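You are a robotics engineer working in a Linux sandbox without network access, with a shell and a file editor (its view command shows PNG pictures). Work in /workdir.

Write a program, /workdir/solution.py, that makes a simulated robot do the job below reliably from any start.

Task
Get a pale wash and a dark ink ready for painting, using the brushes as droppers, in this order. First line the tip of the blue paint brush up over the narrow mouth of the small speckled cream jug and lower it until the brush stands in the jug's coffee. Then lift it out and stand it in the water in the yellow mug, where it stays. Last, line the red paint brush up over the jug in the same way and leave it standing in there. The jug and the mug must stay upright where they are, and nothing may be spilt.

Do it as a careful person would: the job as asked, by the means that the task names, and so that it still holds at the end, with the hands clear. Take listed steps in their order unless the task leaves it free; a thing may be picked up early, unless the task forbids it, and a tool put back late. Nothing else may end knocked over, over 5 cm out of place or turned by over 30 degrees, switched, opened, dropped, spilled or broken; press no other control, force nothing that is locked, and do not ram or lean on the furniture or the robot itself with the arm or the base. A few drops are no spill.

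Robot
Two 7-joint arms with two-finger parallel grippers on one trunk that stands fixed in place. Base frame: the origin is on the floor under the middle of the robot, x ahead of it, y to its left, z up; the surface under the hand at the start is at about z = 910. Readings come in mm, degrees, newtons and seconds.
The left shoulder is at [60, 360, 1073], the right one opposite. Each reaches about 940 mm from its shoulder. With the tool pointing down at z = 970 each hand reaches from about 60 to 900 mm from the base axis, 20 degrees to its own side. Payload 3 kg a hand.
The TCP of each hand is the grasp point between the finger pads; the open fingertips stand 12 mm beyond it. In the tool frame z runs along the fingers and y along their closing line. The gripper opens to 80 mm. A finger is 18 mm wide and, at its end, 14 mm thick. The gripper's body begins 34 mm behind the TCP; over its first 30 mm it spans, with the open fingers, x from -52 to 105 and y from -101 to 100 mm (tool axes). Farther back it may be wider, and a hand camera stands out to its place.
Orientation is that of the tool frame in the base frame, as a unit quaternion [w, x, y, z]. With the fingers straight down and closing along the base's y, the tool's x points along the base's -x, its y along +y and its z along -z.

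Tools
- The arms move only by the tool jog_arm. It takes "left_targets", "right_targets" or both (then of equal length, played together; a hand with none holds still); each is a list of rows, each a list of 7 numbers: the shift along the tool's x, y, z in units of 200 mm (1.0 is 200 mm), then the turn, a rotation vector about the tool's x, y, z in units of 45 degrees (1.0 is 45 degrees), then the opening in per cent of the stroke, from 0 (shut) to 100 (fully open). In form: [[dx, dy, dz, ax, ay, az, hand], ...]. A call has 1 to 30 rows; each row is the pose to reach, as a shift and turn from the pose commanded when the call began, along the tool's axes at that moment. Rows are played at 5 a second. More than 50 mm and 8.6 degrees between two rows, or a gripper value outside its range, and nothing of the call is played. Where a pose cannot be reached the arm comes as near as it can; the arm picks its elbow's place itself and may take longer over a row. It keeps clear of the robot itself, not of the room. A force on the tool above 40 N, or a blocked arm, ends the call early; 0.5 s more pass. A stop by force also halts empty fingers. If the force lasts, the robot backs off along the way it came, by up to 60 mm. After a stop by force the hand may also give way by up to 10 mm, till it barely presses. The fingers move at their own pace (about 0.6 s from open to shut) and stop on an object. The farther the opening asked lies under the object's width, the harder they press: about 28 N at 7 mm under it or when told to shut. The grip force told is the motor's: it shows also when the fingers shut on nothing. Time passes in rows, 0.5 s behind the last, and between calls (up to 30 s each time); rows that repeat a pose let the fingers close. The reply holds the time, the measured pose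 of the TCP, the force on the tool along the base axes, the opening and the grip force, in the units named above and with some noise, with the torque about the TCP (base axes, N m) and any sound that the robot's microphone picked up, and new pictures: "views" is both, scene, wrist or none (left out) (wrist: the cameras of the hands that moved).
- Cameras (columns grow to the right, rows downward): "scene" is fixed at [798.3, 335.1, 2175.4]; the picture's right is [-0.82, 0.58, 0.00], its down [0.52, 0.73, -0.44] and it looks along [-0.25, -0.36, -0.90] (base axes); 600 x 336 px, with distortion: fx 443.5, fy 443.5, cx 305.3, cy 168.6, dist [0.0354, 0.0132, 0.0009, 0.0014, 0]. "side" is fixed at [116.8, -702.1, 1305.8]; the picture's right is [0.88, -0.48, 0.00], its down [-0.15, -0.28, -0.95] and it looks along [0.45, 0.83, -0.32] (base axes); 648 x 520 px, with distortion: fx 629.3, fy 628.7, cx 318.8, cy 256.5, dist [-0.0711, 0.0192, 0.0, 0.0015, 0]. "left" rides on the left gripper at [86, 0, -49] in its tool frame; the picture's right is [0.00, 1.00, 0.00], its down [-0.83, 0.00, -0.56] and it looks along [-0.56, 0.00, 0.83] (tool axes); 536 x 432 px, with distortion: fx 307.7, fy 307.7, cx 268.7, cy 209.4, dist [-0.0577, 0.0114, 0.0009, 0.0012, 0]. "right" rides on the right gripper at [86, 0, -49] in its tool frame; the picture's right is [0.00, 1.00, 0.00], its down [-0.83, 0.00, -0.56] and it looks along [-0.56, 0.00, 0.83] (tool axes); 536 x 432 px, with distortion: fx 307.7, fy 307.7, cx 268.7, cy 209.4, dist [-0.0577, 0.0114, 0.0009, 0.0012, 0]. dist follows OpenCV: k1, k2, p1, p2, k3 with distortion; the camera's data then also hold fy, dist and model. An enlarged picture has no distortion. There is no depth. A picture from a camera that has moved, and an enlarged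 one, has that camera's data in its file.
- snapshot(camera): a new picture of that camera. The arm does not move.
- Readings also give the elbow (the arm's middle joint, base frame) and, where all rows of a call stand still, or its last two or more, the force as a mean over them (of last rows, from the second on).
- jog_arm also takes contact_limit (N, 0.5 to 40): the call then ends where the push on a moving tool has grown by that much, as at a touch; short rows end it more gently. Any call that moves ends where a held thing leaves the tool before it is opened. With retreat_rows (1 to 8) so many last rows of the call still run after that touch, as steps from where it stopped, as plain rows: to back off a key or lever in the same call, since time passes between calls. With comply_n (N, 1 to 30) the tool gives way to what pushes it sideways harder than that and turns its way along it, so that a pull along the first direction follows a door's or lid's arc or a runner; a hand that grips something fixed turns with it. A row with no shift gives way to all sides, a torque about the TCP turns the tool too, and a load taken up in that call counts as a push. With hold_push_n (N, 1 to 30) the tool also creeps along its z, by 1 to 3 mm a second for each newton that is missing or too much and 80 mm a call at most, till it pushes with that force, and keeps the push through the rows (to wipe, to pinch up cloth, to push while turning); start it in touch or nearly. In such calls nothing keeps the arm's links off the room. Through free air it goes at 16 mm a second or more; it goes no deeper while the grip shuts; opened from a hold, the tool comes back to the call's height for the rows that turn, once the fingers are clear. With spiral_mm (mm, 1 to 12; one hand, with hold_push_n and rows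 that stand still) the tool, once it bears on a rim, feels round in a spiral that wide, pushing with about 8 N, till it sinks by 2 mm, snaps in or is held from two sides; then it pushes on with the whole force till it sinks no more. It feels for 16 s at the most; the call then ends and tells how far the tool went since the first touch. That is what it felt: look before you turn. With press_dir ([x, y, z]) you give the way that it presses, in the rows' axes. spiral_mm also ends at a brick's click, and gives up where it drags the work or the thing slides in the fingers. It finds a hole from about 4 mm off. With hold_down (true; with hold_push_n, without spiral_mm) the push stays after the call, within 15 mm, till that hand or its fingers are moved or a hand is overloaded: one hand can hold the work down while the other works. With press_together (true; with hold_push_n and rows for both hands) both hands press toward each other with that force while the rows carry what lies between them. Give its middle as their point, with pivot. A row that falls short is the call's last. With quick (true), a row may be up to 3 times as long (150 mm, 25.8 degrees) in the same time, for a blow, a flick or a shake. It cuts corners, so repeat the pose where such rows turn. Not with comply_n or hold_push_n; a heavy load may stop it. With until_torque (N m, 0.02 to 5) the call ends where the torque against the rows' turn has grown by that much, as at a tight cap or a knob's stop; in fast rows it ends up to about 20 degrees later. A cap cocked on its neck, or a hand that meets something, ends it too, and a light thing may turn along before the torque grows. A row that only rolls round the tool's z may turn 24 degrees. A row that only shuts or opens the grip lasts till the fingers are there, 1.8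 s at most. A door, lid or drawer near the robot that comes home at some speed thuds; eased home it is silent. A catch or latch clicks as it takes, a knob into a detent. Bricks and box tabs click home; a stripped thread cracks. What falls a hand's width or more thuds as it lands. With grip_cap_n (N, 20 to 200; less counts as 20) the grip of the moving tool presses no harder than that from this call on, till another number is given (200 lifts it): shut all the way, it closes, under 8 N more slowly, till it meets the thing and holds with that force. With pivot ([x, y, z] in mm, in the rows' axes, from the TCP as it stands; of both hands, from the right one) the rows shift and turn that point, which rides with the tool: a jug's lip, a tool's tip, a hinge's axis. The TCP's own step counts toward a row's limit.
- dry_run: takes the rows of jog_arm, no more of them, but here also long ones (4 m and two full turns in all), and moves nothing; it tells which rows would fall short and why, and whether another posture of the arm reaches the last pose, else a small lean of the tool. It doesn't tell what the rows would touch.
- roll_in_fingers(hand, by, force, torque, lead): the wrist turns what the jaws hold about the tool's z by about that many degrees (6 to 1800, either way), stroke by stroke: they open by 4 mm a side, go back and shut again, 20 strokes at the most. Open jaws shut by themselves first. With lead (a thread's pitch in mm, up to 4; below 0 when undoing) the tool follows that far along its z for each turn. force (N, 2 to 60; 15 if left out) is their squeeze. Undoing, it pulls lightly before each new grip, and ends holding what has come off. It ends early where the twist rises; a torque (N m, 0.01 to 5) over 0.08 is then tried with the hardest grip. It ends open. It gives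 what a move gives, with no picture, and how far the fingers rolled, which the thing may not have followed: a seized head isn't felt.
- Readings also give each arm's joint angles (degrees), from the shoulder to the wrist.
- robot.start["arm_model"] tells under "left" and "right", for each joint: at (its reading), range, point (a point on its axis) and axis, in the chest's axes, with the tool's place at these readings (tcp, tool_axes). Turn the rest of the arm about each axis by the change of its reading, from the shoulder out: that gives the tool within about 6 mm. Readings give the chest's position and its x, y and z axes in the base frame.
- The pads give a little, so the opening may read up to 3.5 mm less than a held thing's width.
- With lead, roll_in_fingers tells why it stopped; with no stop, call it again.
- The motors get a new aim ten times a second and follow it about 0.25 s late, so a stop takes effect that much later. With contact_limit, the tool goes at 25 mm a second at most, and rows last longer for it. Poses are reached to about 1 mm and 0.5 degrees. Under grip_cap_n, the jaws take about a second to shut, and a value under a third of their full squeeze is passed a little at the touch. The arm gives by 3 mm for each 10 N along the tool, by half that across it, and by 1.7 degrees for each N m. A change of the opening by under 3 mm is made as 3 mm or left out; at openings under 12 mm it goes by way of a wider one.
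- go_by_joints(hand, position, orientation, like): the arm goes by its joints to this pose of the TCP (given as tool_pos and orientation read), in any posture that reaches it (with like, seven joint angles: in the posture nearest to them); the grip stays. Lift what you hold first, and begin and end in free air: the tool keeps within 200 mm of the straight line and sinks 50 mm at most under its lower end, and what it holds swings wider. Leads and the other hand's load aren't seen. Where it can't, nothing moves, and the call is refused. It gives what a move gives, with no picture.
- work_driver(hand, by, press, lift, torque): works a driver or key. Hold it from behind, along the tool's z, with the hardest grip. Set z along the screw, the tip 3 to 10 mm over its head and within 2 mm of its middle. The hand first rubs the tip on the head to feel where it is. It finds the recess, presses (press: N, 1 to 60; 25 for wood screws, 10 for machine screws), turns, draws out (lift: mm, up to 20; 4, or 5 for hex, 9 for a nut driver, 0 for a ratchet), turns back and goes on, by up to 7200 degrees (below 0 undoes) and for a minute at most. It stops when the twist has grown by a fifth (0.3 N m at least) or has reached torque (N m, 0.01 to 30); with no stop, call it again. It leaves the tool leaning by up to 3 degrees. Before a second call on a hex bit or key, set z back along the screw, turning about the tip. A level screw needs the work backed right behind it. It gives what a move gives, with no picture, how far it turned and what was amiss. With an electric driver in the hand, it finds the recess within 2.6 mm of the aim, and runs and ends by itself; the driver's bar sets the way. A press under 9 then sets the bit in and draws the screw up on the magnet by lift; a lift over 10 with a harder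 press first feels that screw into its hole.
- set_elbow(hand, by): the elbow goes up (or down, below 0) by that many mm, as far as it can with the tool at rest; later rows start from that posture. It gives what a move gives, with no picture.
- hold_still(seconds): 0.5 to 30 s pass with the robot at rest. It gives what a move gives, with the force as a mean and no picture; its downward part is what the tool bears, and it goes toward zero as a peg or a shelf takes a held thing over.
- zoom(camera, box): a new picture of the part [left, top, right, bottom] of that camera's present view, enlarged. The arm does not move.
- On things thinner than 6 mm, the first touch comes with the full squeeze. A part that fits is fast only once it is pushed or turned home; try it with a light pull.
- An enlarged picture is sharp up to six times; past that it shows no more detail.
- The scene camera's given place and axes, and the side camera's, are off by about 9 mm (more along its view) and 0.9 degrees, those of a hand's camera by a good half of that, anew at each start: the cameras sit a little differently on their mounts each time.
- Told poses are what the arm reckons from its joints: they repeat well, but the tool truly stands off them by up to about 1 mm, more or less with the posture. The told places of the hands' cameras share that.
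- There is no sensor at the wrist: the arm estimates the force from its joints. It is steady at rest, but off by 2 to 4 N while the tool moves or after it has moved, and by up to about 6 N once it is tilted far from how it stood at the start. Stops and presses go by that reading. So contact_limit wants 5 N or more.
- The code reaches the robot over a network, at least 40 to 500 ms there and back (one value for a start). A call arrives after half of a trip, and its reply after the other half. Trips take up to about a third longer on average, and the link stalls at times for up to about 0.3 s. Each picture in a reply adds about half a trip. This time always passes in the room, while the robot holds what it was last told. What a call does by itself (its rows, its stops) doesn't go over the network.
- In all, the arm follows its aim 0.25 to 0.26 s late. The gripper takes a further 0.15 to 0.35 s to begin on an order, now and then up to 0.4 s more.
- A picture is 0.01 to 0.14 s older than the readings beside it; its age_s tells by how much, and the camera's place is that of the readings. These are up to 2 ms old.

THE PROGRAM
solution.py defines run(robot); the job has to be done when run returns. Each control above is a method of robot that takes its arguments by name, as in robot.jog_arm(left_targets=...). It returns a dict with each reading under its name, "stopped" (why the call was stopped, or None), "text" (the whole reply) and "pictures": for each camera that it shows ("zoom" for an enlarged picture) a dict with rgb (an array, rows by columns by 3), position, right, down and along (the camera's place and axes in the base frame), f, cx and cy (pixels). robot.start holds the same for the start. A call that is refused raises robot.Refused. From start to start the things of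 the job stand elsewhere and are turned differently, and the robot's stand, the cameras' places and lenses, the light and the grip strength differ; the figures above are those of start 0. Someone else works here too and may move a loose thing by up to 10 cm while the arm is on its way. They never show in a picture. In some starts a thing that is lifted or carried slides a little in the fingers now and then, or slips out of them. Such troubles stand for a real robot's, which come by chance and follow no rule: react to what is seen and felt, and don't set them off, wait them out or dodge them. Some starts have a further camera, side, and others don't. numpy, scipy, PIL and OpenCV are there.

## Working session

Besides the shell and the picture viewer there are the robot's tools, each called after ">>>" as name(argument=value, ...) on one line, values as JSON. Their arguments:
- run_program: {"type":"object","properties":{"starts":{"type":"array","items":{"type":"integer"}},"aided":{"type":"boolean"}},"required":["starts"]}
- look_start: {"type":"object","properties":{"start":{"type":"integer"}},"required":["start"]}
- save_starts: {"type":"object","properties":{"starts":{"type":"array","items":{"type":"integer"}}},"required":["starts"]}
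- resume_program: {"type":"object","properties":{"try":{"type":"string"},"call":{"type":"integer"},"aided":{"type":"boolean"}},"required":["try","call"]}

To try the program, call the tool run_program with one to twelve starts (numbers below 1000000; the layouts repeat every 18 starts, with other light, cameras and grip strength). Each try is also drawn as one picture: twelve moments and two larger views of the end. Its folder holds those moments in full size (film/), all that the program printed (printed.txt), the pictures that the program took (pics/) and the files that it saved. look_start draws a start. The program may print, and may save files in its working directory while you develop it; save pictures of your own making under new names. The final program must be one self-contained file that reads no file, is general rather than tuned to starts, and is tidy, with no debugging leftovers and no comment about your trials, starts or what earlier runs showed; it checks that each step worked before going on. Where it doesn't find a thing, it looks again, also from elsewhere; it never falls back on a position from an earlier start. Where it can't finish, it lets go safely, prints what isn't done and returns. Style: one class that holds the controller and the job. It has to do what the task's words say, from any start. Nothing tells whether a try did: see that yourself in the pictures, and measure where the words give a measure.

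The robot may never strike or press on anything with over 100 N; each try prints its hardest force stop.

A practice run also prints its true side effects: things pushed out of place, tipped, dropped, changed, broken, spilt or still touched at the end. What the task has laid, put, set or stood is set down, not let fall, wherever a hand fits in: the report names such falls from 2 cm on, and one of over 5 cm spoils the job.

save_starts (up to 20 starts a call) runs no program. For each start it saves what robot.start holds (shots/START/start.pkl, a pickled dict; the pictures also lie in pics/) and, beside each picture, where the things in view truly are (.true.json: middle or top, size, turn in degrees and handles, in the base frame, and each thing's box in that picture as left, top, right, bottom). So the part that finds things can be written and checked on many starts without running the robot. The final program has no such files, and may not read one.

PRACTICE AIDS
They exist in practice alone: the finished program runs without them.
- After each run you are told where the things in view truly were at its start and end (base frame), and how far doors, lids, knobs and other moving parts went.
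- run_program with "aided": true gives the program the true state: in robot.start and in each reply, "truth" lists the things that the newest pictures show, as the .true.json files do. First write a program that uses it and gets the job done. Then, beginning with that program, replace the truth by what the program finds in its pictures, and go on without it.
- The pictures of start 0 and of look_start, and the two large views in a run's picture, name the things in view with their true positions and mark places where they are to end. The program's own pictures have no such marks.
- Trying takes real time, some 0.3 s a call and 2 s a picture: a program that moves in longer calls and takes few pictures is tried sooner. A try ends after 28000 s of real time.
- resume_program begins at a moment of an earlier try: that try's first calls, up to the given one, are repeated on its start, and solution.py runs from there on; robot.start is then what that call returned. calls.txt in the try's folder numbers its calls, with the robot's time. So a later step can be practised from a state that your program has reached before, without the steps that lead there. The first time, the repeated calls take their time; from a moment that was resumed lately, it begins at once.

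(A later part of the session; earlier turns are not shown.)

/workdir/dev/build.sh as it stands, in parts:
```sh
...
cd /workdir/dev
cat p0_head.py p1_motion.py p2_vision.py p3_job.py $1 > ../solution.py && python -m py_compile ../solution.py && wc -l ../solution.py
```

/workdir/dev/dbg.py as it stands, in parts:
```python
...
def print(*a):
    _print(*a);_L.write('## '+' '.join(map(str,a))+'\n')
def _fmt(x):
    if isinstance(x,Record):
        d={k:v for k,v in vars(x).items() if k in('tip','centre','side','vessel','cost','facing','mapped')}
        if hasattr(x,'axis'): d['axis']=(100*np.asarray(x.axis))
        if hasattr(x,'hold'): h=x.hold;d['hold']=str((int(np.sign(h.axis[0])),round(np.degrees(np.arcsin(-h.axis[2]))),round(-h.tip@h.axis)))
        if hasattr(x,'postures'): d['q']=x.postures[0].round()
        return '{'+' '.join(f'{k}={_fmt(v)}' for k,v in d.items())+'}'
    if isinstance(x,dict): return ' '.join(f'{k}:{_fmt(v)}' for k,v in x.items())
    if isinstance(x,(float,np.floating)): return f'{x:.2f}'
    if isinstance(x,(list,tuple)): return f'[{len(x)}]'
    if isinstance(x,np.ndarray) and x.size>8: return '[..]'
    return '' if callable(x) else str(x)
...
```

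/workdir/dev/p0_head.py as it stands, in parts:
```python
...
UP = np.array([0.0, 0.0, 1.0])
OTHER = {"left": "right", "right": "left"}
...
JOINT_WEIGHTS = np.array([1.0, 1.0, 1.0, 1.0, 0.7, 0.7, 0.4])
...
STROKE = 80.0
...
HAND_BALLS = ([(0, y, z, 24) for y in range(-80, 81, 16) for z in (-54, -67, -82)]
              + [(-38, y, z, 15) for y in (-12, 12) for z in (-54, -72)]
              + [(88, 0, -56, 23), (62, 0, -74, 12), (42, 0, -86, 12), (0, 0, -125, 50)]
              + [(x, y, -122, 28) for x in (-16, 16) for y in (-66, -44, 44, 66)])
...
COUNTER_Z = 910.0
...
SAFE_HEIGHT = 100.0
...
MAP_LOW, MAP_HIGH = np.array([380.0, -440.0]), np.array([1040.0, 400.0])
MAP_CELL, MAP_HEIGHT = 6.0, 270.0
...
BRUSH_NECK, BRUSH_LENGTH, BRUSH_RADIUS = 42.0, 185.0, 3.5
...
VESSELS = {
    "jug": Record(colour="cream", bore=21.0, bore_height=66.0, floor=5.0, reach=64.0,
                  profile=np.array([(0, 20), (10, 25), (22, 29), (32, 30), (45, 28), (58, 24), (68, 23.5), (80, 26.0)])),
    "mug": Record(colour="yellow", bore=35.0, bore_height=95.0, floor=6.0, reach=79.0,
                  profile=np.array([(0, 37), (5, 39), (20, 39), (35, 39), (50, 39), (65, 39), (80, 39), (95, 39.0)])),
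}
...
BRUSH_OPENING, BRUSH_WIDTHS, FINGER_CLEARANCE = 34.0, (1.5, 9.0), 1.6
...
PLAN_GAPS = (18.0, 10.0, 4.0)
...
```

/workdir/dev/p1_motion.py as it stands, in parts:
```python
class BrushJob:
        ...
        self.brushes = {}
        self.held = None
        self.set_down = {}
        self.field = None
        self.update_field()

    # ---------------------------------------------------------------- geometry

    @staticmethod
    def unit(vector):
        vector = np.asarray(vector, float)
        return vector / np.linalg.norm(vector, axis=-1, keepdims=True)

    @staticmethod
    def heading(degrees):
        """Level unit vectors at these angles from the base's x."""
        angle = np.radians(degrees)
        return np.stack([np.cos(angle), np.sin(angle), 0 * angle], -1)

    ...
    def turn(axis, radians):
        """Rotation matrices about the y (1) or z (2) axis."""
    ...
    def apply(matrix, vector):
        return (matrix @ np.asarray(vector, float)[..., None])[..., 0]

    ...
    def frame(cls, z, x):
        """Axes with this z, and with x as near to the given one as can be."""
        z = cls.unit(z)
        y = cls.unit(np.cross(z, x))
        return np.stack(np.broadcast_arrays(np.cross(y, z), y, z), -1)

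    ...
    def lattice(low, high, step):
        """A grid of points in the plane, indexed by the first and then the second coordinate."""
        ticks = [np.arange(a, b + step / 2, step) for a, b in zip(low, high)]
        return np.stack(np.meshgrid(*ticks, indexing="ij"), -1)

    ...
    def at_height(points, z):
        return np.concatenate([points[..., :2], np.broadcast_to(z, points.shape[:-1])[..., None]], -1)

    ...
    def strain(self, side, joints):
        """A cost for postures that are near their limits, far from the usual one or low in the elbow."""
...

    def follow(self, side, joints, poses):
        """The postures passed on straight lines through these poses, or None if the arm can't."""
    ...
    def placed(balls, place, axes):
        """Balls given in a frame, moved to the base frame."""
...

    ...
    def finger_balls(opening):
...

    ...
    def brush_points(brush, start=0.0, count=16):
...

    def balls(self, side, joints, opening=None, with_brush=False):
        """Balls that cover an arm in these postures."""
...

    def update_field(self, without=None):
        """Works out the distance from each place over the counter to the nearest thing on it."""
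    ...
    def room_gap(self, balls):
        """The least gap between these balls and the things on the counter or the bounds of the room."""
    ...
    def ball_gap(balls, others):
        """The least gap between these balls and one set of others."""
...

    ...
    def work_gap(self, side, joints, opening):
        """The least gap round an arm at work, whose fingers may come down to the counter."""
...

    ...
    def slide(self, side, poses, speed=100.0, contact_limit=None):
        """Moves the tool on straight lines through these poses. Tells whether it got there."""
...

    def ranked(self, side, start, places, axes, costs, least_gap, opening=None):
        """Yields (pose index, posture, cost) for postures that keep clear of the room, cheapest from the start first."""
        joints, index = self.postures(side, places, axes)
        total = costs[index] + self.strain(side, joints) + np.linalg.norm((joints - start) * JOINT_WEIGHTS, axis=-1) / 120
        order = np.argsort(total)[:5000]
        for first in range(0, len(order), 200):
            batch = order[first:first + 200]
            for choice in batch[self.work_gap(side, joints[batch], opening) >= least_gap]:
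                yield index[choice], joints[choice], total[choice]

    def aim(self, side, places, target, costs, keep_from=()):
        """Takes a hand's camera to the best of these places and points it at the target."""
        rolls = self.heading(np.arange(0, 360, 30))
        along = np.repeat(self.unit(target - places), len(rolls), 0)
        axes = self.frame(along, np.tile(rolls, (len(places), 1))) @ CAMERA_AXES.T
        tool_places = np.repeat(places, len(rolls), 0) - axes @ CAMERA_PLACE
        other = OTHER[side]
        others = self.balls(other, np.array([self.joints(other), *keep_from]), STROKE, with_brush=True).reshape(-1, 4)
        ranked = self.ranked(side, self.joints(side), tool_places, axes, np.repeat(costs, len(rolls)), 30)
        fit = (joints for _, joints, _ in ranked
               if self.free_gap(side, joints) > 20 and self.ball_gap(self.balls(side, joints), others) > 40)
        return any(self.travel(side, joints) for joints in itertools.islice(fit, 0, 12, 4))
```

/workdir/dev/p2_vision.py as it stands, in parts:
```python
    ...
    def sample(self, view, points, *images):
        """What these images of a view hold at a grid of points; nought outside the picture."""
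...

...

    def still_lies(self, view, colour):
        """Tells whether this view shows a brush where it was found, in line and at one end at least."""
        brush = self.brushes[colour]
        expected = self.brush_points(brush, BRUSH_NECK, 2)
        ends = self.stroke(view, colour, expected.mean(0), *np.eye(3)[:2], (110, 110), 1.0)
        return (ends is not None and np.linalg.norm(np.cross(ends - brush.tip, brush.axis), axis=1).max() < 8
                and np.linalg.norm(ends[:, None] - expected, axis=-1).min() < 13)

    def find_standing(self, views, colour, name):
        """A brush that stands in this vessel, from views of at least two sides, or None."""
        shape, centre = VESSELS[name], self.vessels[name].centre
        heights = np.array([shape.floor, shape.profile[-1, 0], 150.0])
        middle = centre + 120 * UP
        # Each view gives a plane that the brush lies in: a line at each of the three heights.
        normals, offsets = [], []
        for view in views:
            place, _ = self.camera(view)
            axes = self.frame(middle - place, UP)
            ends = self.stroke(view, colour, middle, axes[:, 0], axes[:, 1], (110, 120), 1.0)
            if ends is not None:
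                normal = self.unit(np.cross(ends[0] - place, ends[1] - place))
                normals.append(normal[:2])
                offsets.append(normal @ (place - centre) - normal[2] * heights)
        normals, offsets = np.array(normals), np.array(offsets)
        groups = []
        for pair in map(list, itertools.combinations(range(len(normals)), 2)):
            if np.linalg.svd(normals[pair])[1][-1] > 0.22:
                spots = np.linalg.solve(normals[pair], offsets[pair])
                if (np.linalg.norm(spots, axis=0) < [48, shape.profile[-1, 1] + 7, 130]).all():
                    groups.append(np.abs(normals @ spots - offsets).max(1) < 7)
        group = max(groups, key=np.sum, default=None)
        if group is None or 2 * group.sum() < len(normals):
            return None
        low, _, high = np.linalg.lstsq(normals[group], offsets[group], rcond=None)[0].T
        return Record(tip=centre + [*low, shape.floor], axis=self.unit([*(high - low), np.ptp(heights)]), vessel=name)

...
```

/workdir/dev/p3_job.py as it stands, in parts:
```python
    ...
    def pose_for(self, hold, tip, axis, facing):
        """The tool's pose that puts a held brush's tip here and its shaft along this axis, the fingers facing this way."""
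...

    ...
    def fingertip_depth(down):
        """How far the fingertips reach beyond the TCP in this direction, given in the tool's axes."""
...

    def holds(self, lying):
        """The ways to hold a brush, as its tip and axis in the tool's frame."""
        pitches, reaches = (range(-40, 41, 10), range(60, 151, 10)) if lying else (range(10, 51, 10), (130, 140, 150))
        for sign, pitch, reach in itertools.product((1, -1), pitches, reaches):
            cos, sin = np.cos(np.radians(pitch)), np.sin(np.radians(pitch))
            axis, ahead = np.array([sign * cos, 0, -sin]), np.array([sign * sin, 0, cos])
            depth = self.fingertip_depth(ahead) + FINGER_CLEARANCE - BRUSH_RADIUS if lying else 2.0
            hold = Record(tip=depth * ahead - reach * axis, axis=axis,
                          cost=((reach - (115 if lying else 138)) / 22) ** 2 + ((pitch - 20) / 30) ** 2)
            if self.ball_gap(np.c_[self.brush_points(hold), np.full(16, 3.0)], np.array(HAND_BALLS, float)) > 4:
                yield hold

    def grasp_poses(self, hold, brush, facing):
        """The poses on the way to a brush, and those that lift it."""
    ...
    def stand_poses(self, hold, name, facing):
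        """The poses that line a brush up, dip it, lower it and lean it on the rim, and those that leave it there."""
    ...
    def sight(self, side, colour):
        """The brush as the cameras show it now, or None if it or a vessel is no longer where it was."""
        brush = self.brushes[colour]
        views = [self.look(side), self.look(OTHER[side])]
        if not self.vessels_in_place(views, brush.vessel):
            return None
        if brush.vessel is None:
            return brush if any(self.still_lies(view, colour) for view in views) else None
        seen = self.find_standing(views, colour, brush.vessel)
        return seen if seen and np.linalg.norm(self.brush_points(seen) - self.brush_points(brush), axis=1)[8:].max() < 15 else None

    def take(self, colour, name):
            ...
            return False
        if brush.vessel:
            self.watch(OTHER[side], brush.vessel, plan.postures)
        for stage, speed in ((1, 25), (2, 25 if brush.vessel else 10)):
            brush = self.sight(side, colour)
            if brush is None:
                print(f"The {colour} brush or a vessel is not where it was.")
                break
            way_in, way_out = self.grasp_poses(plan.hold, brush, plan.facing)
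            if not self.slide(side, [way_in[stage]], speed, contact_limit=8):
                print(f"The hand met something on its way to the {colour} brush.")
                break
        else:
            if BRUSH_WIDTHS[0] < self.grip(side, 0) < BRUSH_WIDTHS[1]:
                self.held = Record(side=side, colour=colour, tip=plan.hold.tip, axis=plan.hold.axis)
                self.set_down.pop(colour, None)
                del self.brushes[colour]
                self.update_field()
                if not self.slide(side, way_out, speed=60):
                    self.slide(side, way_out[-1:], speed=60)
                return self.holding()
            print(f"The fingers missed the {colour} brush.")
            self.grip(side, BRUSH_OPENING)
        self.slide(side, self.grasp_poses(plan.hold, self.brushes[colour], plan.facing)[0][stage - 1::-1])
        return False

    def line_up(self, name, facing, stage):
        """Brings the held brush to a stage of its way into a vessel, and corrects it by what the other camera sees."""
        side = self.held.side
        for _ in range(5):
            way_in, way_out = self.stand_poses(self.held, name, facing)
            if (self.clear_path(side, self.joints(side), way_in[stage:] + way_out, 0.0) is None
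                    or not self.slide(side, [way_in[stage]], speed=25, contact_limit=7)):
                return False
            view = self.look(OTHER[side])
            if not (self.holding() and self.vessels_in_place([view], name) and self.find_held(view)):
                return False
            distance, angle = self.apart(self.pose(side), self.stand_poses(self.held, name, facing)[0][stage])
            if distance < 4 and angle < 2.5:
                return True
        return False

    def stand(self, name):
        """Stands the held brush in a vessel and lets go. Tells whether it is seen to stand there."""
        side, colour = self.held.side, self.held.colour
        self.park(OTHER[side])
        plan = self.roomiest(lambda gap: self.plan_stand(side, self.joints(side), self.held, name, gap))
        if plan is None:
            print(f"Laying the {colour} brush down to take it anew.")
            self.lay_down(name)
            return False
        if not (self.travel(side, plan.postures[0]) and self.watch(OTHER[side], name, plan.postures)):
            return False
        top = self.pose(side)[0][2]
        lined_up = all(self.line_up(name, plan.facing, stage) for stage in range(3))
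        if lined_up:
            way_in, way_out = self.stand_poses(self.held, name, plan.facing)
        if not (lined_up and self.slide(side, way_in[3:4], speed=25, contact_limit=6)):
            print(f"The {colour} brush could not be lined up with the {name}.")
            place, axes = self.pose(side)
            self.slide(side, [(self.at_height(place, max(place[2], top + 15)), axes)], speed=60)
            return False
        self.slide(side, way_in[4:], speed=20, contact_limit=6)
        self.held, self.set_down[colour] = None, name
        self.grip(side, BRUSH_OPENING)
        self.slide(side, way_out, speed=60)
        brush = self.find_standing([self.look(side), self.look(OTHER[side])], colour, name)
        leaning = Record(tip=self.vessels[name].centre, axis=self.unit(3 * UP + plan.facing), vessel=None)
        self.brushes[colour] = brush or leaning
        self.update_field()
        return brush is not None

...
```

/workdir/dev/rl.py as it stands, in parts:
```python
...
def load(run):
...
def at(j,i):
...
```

```bash
cd /workdir/dev && python - <<'E'
s=open('p1_motion.py').read()
old=s[s.index("    def ranked("):s.index("    def aim(")]
new='''    def ranked(self, side, start, places, axes, costs, least_gap, opening):
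        """Yields (pose index, posture, cost) for postures that keep clear of the room, cheapest from the start first."""
        roomy = np.flatnonzero(self.room_gap(self.placed(HAND_BALLS + self.finger_balls(opening), places, axes)) >= least_gap)
        joints, index = self.postures(side, places[roomy], axes[roomy])
        total = (costs[roomy[index]] + self.strain(side, joints)
                 + np.linalg.norm((joints - start) * JOINT_WEIGHTS, axis=-1) / 120)
        order = np.argsort(total)[:8000]
        for first in range(0, len(order), 200):
            batch = order[first:first + 200]
            for choice in batch[self.work_gap(side, joints[batch], opening) >= least_gap]:
                yield roomy[index[choice]], joints[choice], total[choice]

'''
s=s.replace(old,new)
s=s.replace("np.repeat(costs, len(rolls)), 30)","np.repeat(costs, len(rolls)), 30, STROKE)")
open('p1_motion.py','w').write(s)

s=open('p2_vision.py').read()
old=s[s.index("    def still_lies("):s.index("    def find_standing(")]
new='''    def still_lies(self, views, colour):
        """Tells whether a brush is where it was found, by the first of these views that shows the place."""
        brush = self.brushes[colour]
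        along, across = np.moveaxis(self.lattice((5, -7), (BRUSH_LENGTH + 40, 7), 0.5)[::8], -1, 0)
        points = brush.tip + along[..., None] * brush.axis + across[..., None] * np.cross(UP, brush.axis)
        beyond = np.maximum(BRUSH_NECK - along[:, 0], along[:, 0] - BRUSH_LENGTH)
        for view in views:
            tint, free = self.sample(view, points, view.colour[colour], view.open)
            shown, coloured = free.min(1) > 0.99, np.ptp(tint, axis=1) > 0.1
            if (shown & (beyond < -12)).sum() >= 10:
                return coloured[shown & (beyond < -12)].mean() > 0.85 and coloured[shown & (beyond > 12)].sum() < 3
        return True

'''
open('p2_vision.py','w').write(s.replace(old,new))

s=open('p3_job.py').read()
old=s[s.index("    def holds("):s.index("    @staticmethod\n    def roomiest")]
new='''    def holds(self, pitches, reaches, lying):
        """The ways to hold a brush, as its tip and axis in the tool's frame."""
        for sign, pitch, reach in itertools.product((1, -1), pitches, reaches):
            cos, sin = np.cos(np.radians(pitch)), np.sin(np.radians(pitch))
            axis, ahead = np.array([sign * cos, 0, -sin]), np.array([sign * sin, 0, cos])
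            depth = self.fingertip_depth(ahead) + FINGER_CLEARANCE - BRUSH_RADIUS if lying else 2.0
            hold = Record(tip=depth * ahead - reach * axis, axis=axis, reach=reach,
                          cost=min(abs(reach - (115 if lying else 138)) / 22, 2) ** 2 + min(abs(pitch - 20) / 30, 2) ** 2)
            if self.ball_gap(np.c_[self.brush_points(hold), np.full(16, 3.0)], np.array(HAND_BALLS, float)) > 4:
                yield hold

    def grasps(self, side, brush, any_way):
        """The ways for a hand to take a brush: by its handle, or any way at all, also askew so that it turns as the pads close."""
        if brush.vessel:
            facings = self.heading(np.arange(0, 360, 20)) @ self.frame(brush.axis, [1, 0, 0]).T
            return [Record(hold=hold, facing=facing, cost=hold.cost)
                    for hold in self.holds(range(10, 51, 10), (130, 140, 150), False) for facing in facings]
        holds = (self.holds(range(-60, 61, 10), range(50, 161, 10), True) if any_way
                 else self.holds(range(-10, 41, 10), range(100, 151, 10), True))
        nearer = self.unit(self.at_height(self.shoulder[side] - brush.tip, 0))
        grasps = []
        for hold, skew in itertools.product(holds, (0, 18, -18, 35, -35) if any_way else (0,)):
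            pinch = brush.tip + hold.reach * brush.axis
            swept = pinch + (self.brush_points(brush) - pinch) @ self.turn(2, np.radians(np.linspace(0, -skew, 4)))
            if not skew or self.room_gap(np.c_[swept.reshape(-1, 3), np.full(64, BRUSH_RADIUS)]) > 8:
                grasps += [Record(hold=hold, skew=skew, slant=slant * nearer, cost=hold.cost + abs(skew) / 10 + slant / 60)
                           for slant in (0, 60)]
        return grasps

    def grasp_motion(self, grasp, brush):
        """The poses on the way in to a brush, and those that lift it."""
        if brush.vessel is None:
            axis = self.turn(2, np.radians(grasp.skew)) @ brush.axis
            place, axes = self.pose_for(grasp.hold, brush.tip + grasp.hold.reach * (brush.axis - axis), axis, -UP)
            way_in = [(place + shift, axes) for shift in ((SAFE_HEIGHT + 25) * UP + grasp.slant, 14 * UP, 0)]
            return Record(way_in=way_in, way_out=way_in[1::-1], grasp=grasp, cost=grasp.cost)
        place, axes = self.pose_for(grasp.hold, brush.tip, brush.axis, grasp.facing)
        way_in = [(place + shift, axes) for shift in (50 * UP - 65 * axes[:, 2], -65 * axes[:, 2], 0)]
        facing = Rotation.align_vectors([UP], [brush.axis])[0].apply(grasp.facing)
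        way_out = [self.pose_for(grasp.hold, self.vessels[brush.vessel].centre + height * UP, UP, facing)
                   for height in (32, SAFE_HEIGHT + 28)]
        return Record(way_in=way_in, way_out=way_out, grasp=grasp, cost=grasp.cost)

    def stand_motion(self, hold, name, facing):
        """The poses that line a brush up, dip it, lower it and lean it on the rim, and those that leave it there."""
        shape, centre = VESSELS[name], self.vessels[name].centre
        rim = shape.profile[-1, 0]
        way_in = [self.pose_for(hold, centre + height * UP, UP, facing)
                  for height in (SAFE_HEIGHT + 28, rim + 9, rim - 15, shape.floor + 10)]
        leaning = (shape.bore_height - shape.floor) * UP + (shape.bore - BRUSH_RADIUS - 4) * facing
        place, axes = self.pose_for(hold, centre + (shape.floor + 1.5) * UP, leaning, facing)
        behind = place - 65 * self.unit(axes[:, 2] - max(axes[2, 2], 0) * UP)
        return Record(way_in=way_in + [(place, axes)], way_out=[(behind, axes), (behind + 50 * UP, axes)], facing=facing, cost=0)

    def lay_motion(self, spot, slope):
        """The poses that lay the held brush on the counter, and those that leave it there."""
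        place, axes = self.pose_for(self.held, spot.tip, np.cos(slope) * spot.axis + np.sin(slope) * UP, -UP)
        place[2] = max(place[2] + 1, COUNTER_Z + self.fingertip_depth(-axes[2]) + FINGER_CLEARANCE)
        way_in = [(place + height * UP, axes) for height in (SAFE_HEIGHT + 25, 14, 0)]
        return Record(way_in=way_in, way_out=way_in[:1], spot=spot, cost=spot.cost)

    def clear_path(self, side, joints, poses, least_gap):
        """The postures on straight lines through these poses, or None if they can't be had with this gap."""
        path = self.follow(side, joints, poses)
        return path if path is not None and self.work_gap(side, path, BRUSH_OPENING).min() >= least_gap else None

    def plans(self, side, start, motions, least_gap):
        """Yields those of these motions that this arm can make, the cheapest first, with the postures passed."""
        places, axes = (np.reshape([motion.way_in[-1][k] for motion in motions], shape)
                        for k, shape in enumerate([(-1, 3), (-1, 3, 3)]))
        costs = np.array([motion.cost for motion in motions])
        other = self.balls(OTHER[side], self.joints(OTHER[side]))
        failed, done = [], set()
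        for index, joints, cost in self.ranked(side, start, places, axes, costs, least_gap, BRUSH_OPENING):
            if index in done or any(index == earlier and np.abs(joints - posture).max() < 25 for earlier, posture in failed):
                continue
            motion = motions[index]
            inward = self.clear_path(side, joints, motion.way_in[-2::-1], least_gap)
            outward = None if inward is None else self.clear_path(side, joints, motion.way_out, least_gap)
            if outward is None:
                failed.append((index, joints))
                if len(failed) > 25 + len(motions) // 10:
                    return
                continue
            done.add(index)
            postures = np.concatenate([inward[::-1], outward])
            crowding = max(120 - self.ball_gap(self.balls(side, postures), other).min(), 0)
            yield Record(**vars(motion), side=side, postures=postures,
                         total=cost + self.strain(side, postures).max() + crowding / 40)

    def plan_stand(self, side, start, hold, name, least_gap):
        """The best way to stand a brush that is held like this in a vessel, or None."""
        motions = [self.stand_motion(hold, name, facing) for facing in self.heading(np.arange(0, 360, 15))]
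        return next(self.plans(side, start, motions, least_gap), None)

    def plan_grasp(self, brush, name, least_gap):
        """The best grasp from which a brush can be stood in this vessel (with none named: lifted at all), or None."""
        choices = []
        for side in OTHER:
            motions = [self.grasp_motion(grasp, brush) for grasp in self.grasps(side, brush, any_way=name is None)]
            hopeless, wanted = set(), len(choices) + 3
            for plan in self.plans(side, self.joints(side), motions, least_gap):
                hold = plan.grasp.hold
                if id(hold) in hopeless:
                    continue
                sequel = self.plan_stand(side, plan.postures[-1], hold, name, least_gap) if name else plan
                if sequel:
                    choices.append((plan.total + sequel.total + self.random.uniform(0, 0.5), plan))
                else:
                    hopeless.add(id(hold))
                if len(choices) == wanted:
                    break
        return min(choices, key=lambda choice: choice[0], default=(0, None))[1]

    def plan_lay(self, name, least_gap):
        """The best way to lay the held brush on a bare, roomy spot, from which it can be taken to this vessel (if any)."""
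        side = self.held.side
        room = ndimage.distance_transform_edt(self.bare & (self.field[..., 0] > 0), sampling=MAP_CELL)
        middles = self.at_height(self.cells[::6, ::6].reshape(-1, 2), COUNTER_Z + BRUSH_RADIUS)
        spots = []
        for way in self.heading(np.arange(0, 360, 30)):
            points = middles + np.linspace(-0.5, 0.5, 7)[:, None, None] * BRUSH_LENGTH * way
            gaps = ndimage.map_coordinates(room, ((points[..., :2] - MAP_LOW) / MAP_CELL).T, order=1).min(1)
            costs = np.abs(middles[:, 0] - 640) / 60 - np.minimum(gaps, 130) / 15
            spots += [Record(tip=points[0, k], axis=way, vessel=None, cost=costs[k])
                      for k in np.argsort(costs)[:4] if gaps[k] > 30]
        for slope in np.radians([0] if name else [0, 15, 30]):
            for plan in self.plans(side, self.joints(side), [self.lay_motion(spot, slope) for spot in spots], least_gap):
                if name is None or self.plan_grasp(plan.spot, name, least_gap):
                    return plan
        return None

'''
s=s.replace(old,new)
s=s.replace("return brush if any(self.still_lies(view, colour) for view in views) else None","return brush if self.still_lies(views, colour) else None")
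s=s.replace("""            way_in, way_out = self.grasp_poses(plan.hold, brush, plan.facing)
            if not self.slide(side, [way_in[stage]], speed, contact_limit=8):""","""            motion = self.grasp_motion(plan.grasp, brush)
            if not self.slide(side, [motion.way_in[stage]], speed, contact_limit=8):""")
s=s.replace("tip=plan.hold.tip, axis=plan.hold.axis)","tip=plan.grasp.hold.tip, axis=plan.grasp.hold.axis)")
s=s.replace("""                if not self.slide(side, way_out, speed=60):
                    self.slide(side, way_out[-1:], speed=60)""","""                if not self.slide(side, motion.way_out, speed=60):
                    self.slide(side, motion.way_out[-1:], speed=60)""")
s=s.replace("self.slide(side, self.grasp_poses(plan.hold, self.brushes[colour], plan.facing)[0][stage - 1::-1])","self.slide(side, plan.way_in[stage - 1::-1])")
s=s.replace("""            way_in, way_out = self.stand_poses(self.held, name, facing)
            if (self.clear_path(side, self.joints(side), way_in[stage:] + way_out, 0.0) is None
                    or not self.slide(side, [way_in[stage]], speed=25, contact_limit=7)):""","""            motion = self.stand_motion(self.held, name, facing)
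            if (self.clear_path(side, self.joints(side), motion.way_in[stage:] + motion.way_out, 0.0) is None
                    or not self.slide(side, [motion.way_in[stage]], speed=25, contact_limit=7)):""")
s=s.replace("self.stand_poses(self.held, name, facing)[0][stage])","self.stand_motion(self.held, name, facing).way_in[stage])")
s=s.replace("""        if lined_up:
            way_in, way_out = self.stand_poses(self.held, name, plan.facing)
        if not (lined_up and self.slide(side, way_in[3:4], speed=25, contact_limit=6)):""","""        motion = lined_up and self.stand_motion(self.held, name, plan.facing)
        if not (motion and self.slide(side, motion.way_in[3:4], speed=25, contact_limit=6)):""")
s=s.replace("self.slide(side, way_in[4:], speed=20","self.slide(side, motion.way_in[4:], speed=20")
s=s.replace("        self.slide(side, way_out, speed=60)\n        brush","        self.slide(side, motion.way_out, speed=60)\n        brush")
open('p3_job.py','w').write(s)
s=open('dbg.py').read()
s=s.replace("'cost','facing'","'total','facing'").replace("if hasattr(x,'hold'): h=x.hold;","if hasattr(x,'grasp'): h=x.grasp.hold;d['skew']=getattr(x.grasp,'skew',0);d['slant']=np.linalg.norm(getattr(x.grasp,'slant',0));")
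open('dbg.py','w').write(s)
E
grep -n "grasp_poses\|stand_poses\|plan_motion\|plan\.hold" p3_job.py; cat > t_plan2.py <<'E'
# random brush places on real maps: how often is there no grasp at all?
from rl import *
rng=np.random.default_rng(int(sys.argv[1]))
def desc(p):
    h=p.grasp.hold; return f"{p.side} sg{np.sign(h.axis[0]):.0f} th{np.degrees(np.arcsin(-h.axis[2])):.0f} s{h.reach} skew{p.grasp.skew} slant{np.linalg.norm(p.grasp.slant):.0f}"
for run in sys.argv[2:]:
    j=load(run);at(j,len(j.P)-7);j.held=None
    if run=='010_start10':
        for v in j.vessels.values(): pass
    j.update_field(without='red');n=0
    while n<8:
        c=np.array([rng.uniform(600,920),rng.uniform(-290,250),913.5]);a=j.heading(rng.uniform(0,360));b=Record(tip=c-92.5*a,axis=a,vessel=None)
        if j.room_gap(np.c_[j.brush_points(b),np.full(16,3.5)])<12: continue
        n+=1;t=time.time()
        for name in('jug',None):
            for g in PLAN_GAPS:
                p=j.plan_grasp(b,name,g)
                if p:break
            if p:break
        print(run[4:],c[:2].round(),round(np.degrees(np.arctan2(a[1],a[0]))),name,g,desc(p) if p else 'NONE',round(time.time()-t,1),flush=True)
E
(timeout 500 python t_plan2.py 0 010_start10 010_start1 > /tmp/o1 2>&1 & timeout 500 python t_plan2.py 1 010_start12 010_start5 > /tmp/o2 2>&1; wait); cat /tmp/o1 /tmp/o2
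```

```text
start10 [ 804. -144.] 15 jug 4.0 right sg-1 th0 s100 skew0 slant60 1.3
start10 [ 874. -272.] -97 None 18.0 right sg1 th20 s100 skew-35 slant60 1.1
start10 [640.  72.] -127 None 10.0 left sg1 th-40 s50 skew-18 slant0 1.3
start10 [714.  19.] 116 jug 4.0 right sg-1 th20 s150 skew0 slant60 0.3
start10 [ 790. -108.] 141 jug 18.0 right sg-1 th30 s130 skew0 slant0 0.4
start10 [ 708. -209.] 162 jug 18.0 right sg1 th10 s120 skew0 slant0 0.4
start10 [ 729. -183.] 33 jug 18.0 right sg-1 th10 s110 skew0 slant0 0.4
start10 [664. 219.] 131 None 18.0 left sg1 th0 s150 skew-35 slant0 0.9
start1 [759.  -4.] -77 jug 18.0 right sg1 th20 s110 skew0 slant0 0.6
start1 [733. 107.] -104 jug 4.0 left sg-1 th40 s150 skew0 slant0 0.3
start1 [863. -31.] 84 None 4.0 NONE 2.2
start1 [772. -51.] -25 jug 4.0 right sg1 th0 s100 skew0 slant60 1.5
start1 [710. -58.] -12 jug 18.0 right sg1 th10 s110 skew0 slant0 0.8
start1 [ 780. -150.] 87 jug 18.0 right sg-1 th10 s110 skew0 slant60 0.4
start1 [692.  27.] -161 None 18.0 left sg-1 th40 s130 skew35 slant0 1.0
start1 [863. -66.] -61 None 4.0 NONE 1.9
start12 [764. 223.] 52 jug 4.0 left sg1 th0 s100 skew0 slant0 0.4
start12 [865. -69.] -162 jug 18.0 right sg1 th20 s120 skew0 slant0 0.2
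start12 [609. 117.] -166 None 18.0 left sg-1 th0 s130 skew18 slant0 0.9
start12 [706. 136.] 109 jug 18.0 left sg-1 th10 s110 skew0 slant0 0.4
start12 [ 745. -218.] 145 jug 18.0 right sg1 th20 s110 skew0 slant0 0.4
start12 [ 665. -148.] -90 jug 18.0 right sg1 th20 s110 skew0 slant0 0.6
start12 [690. -28.] -7 jug 18.0 right sg1 th10 s110 skew0 slant0 0.9
start12 [ 689. -203.] -11 jug 18.0 right sg-1 th20 s110 skew0 slant0 0.2
start5 [ 765. -227.] -136 jug 18.0 right sg1 th20 s120 skew0 slant0 0.2
start5 [613.  -5.] 165 jug 4.0 right sg1 th0 s100 skew0 slant0 0.8
start5 [620.  56.] -53 jug 18.0 right sg-1 th40 s130 skew0 slant0 0.4
start5 [ 790. -150.] -58 None 18.0 right sg-1 th-10 s100 skew0 slant0 1.4
start5 [763. -14.] -89 jug 18.0 right sg-1 th40 s120 skew0 slant0 0.2
start5 [647. 153.] -114 jug 10.0 left sg-1 th30 s150 skew0 slant0 0.3
start5 [ 852. -187.] -71 None 4.0 right sg-1 th-20 s60 skew18 slant0 2.3
start5 [ 661. -246.] -52 jug 18.0 right sg-1 th20 s110 skew0 slant0 0.2
```

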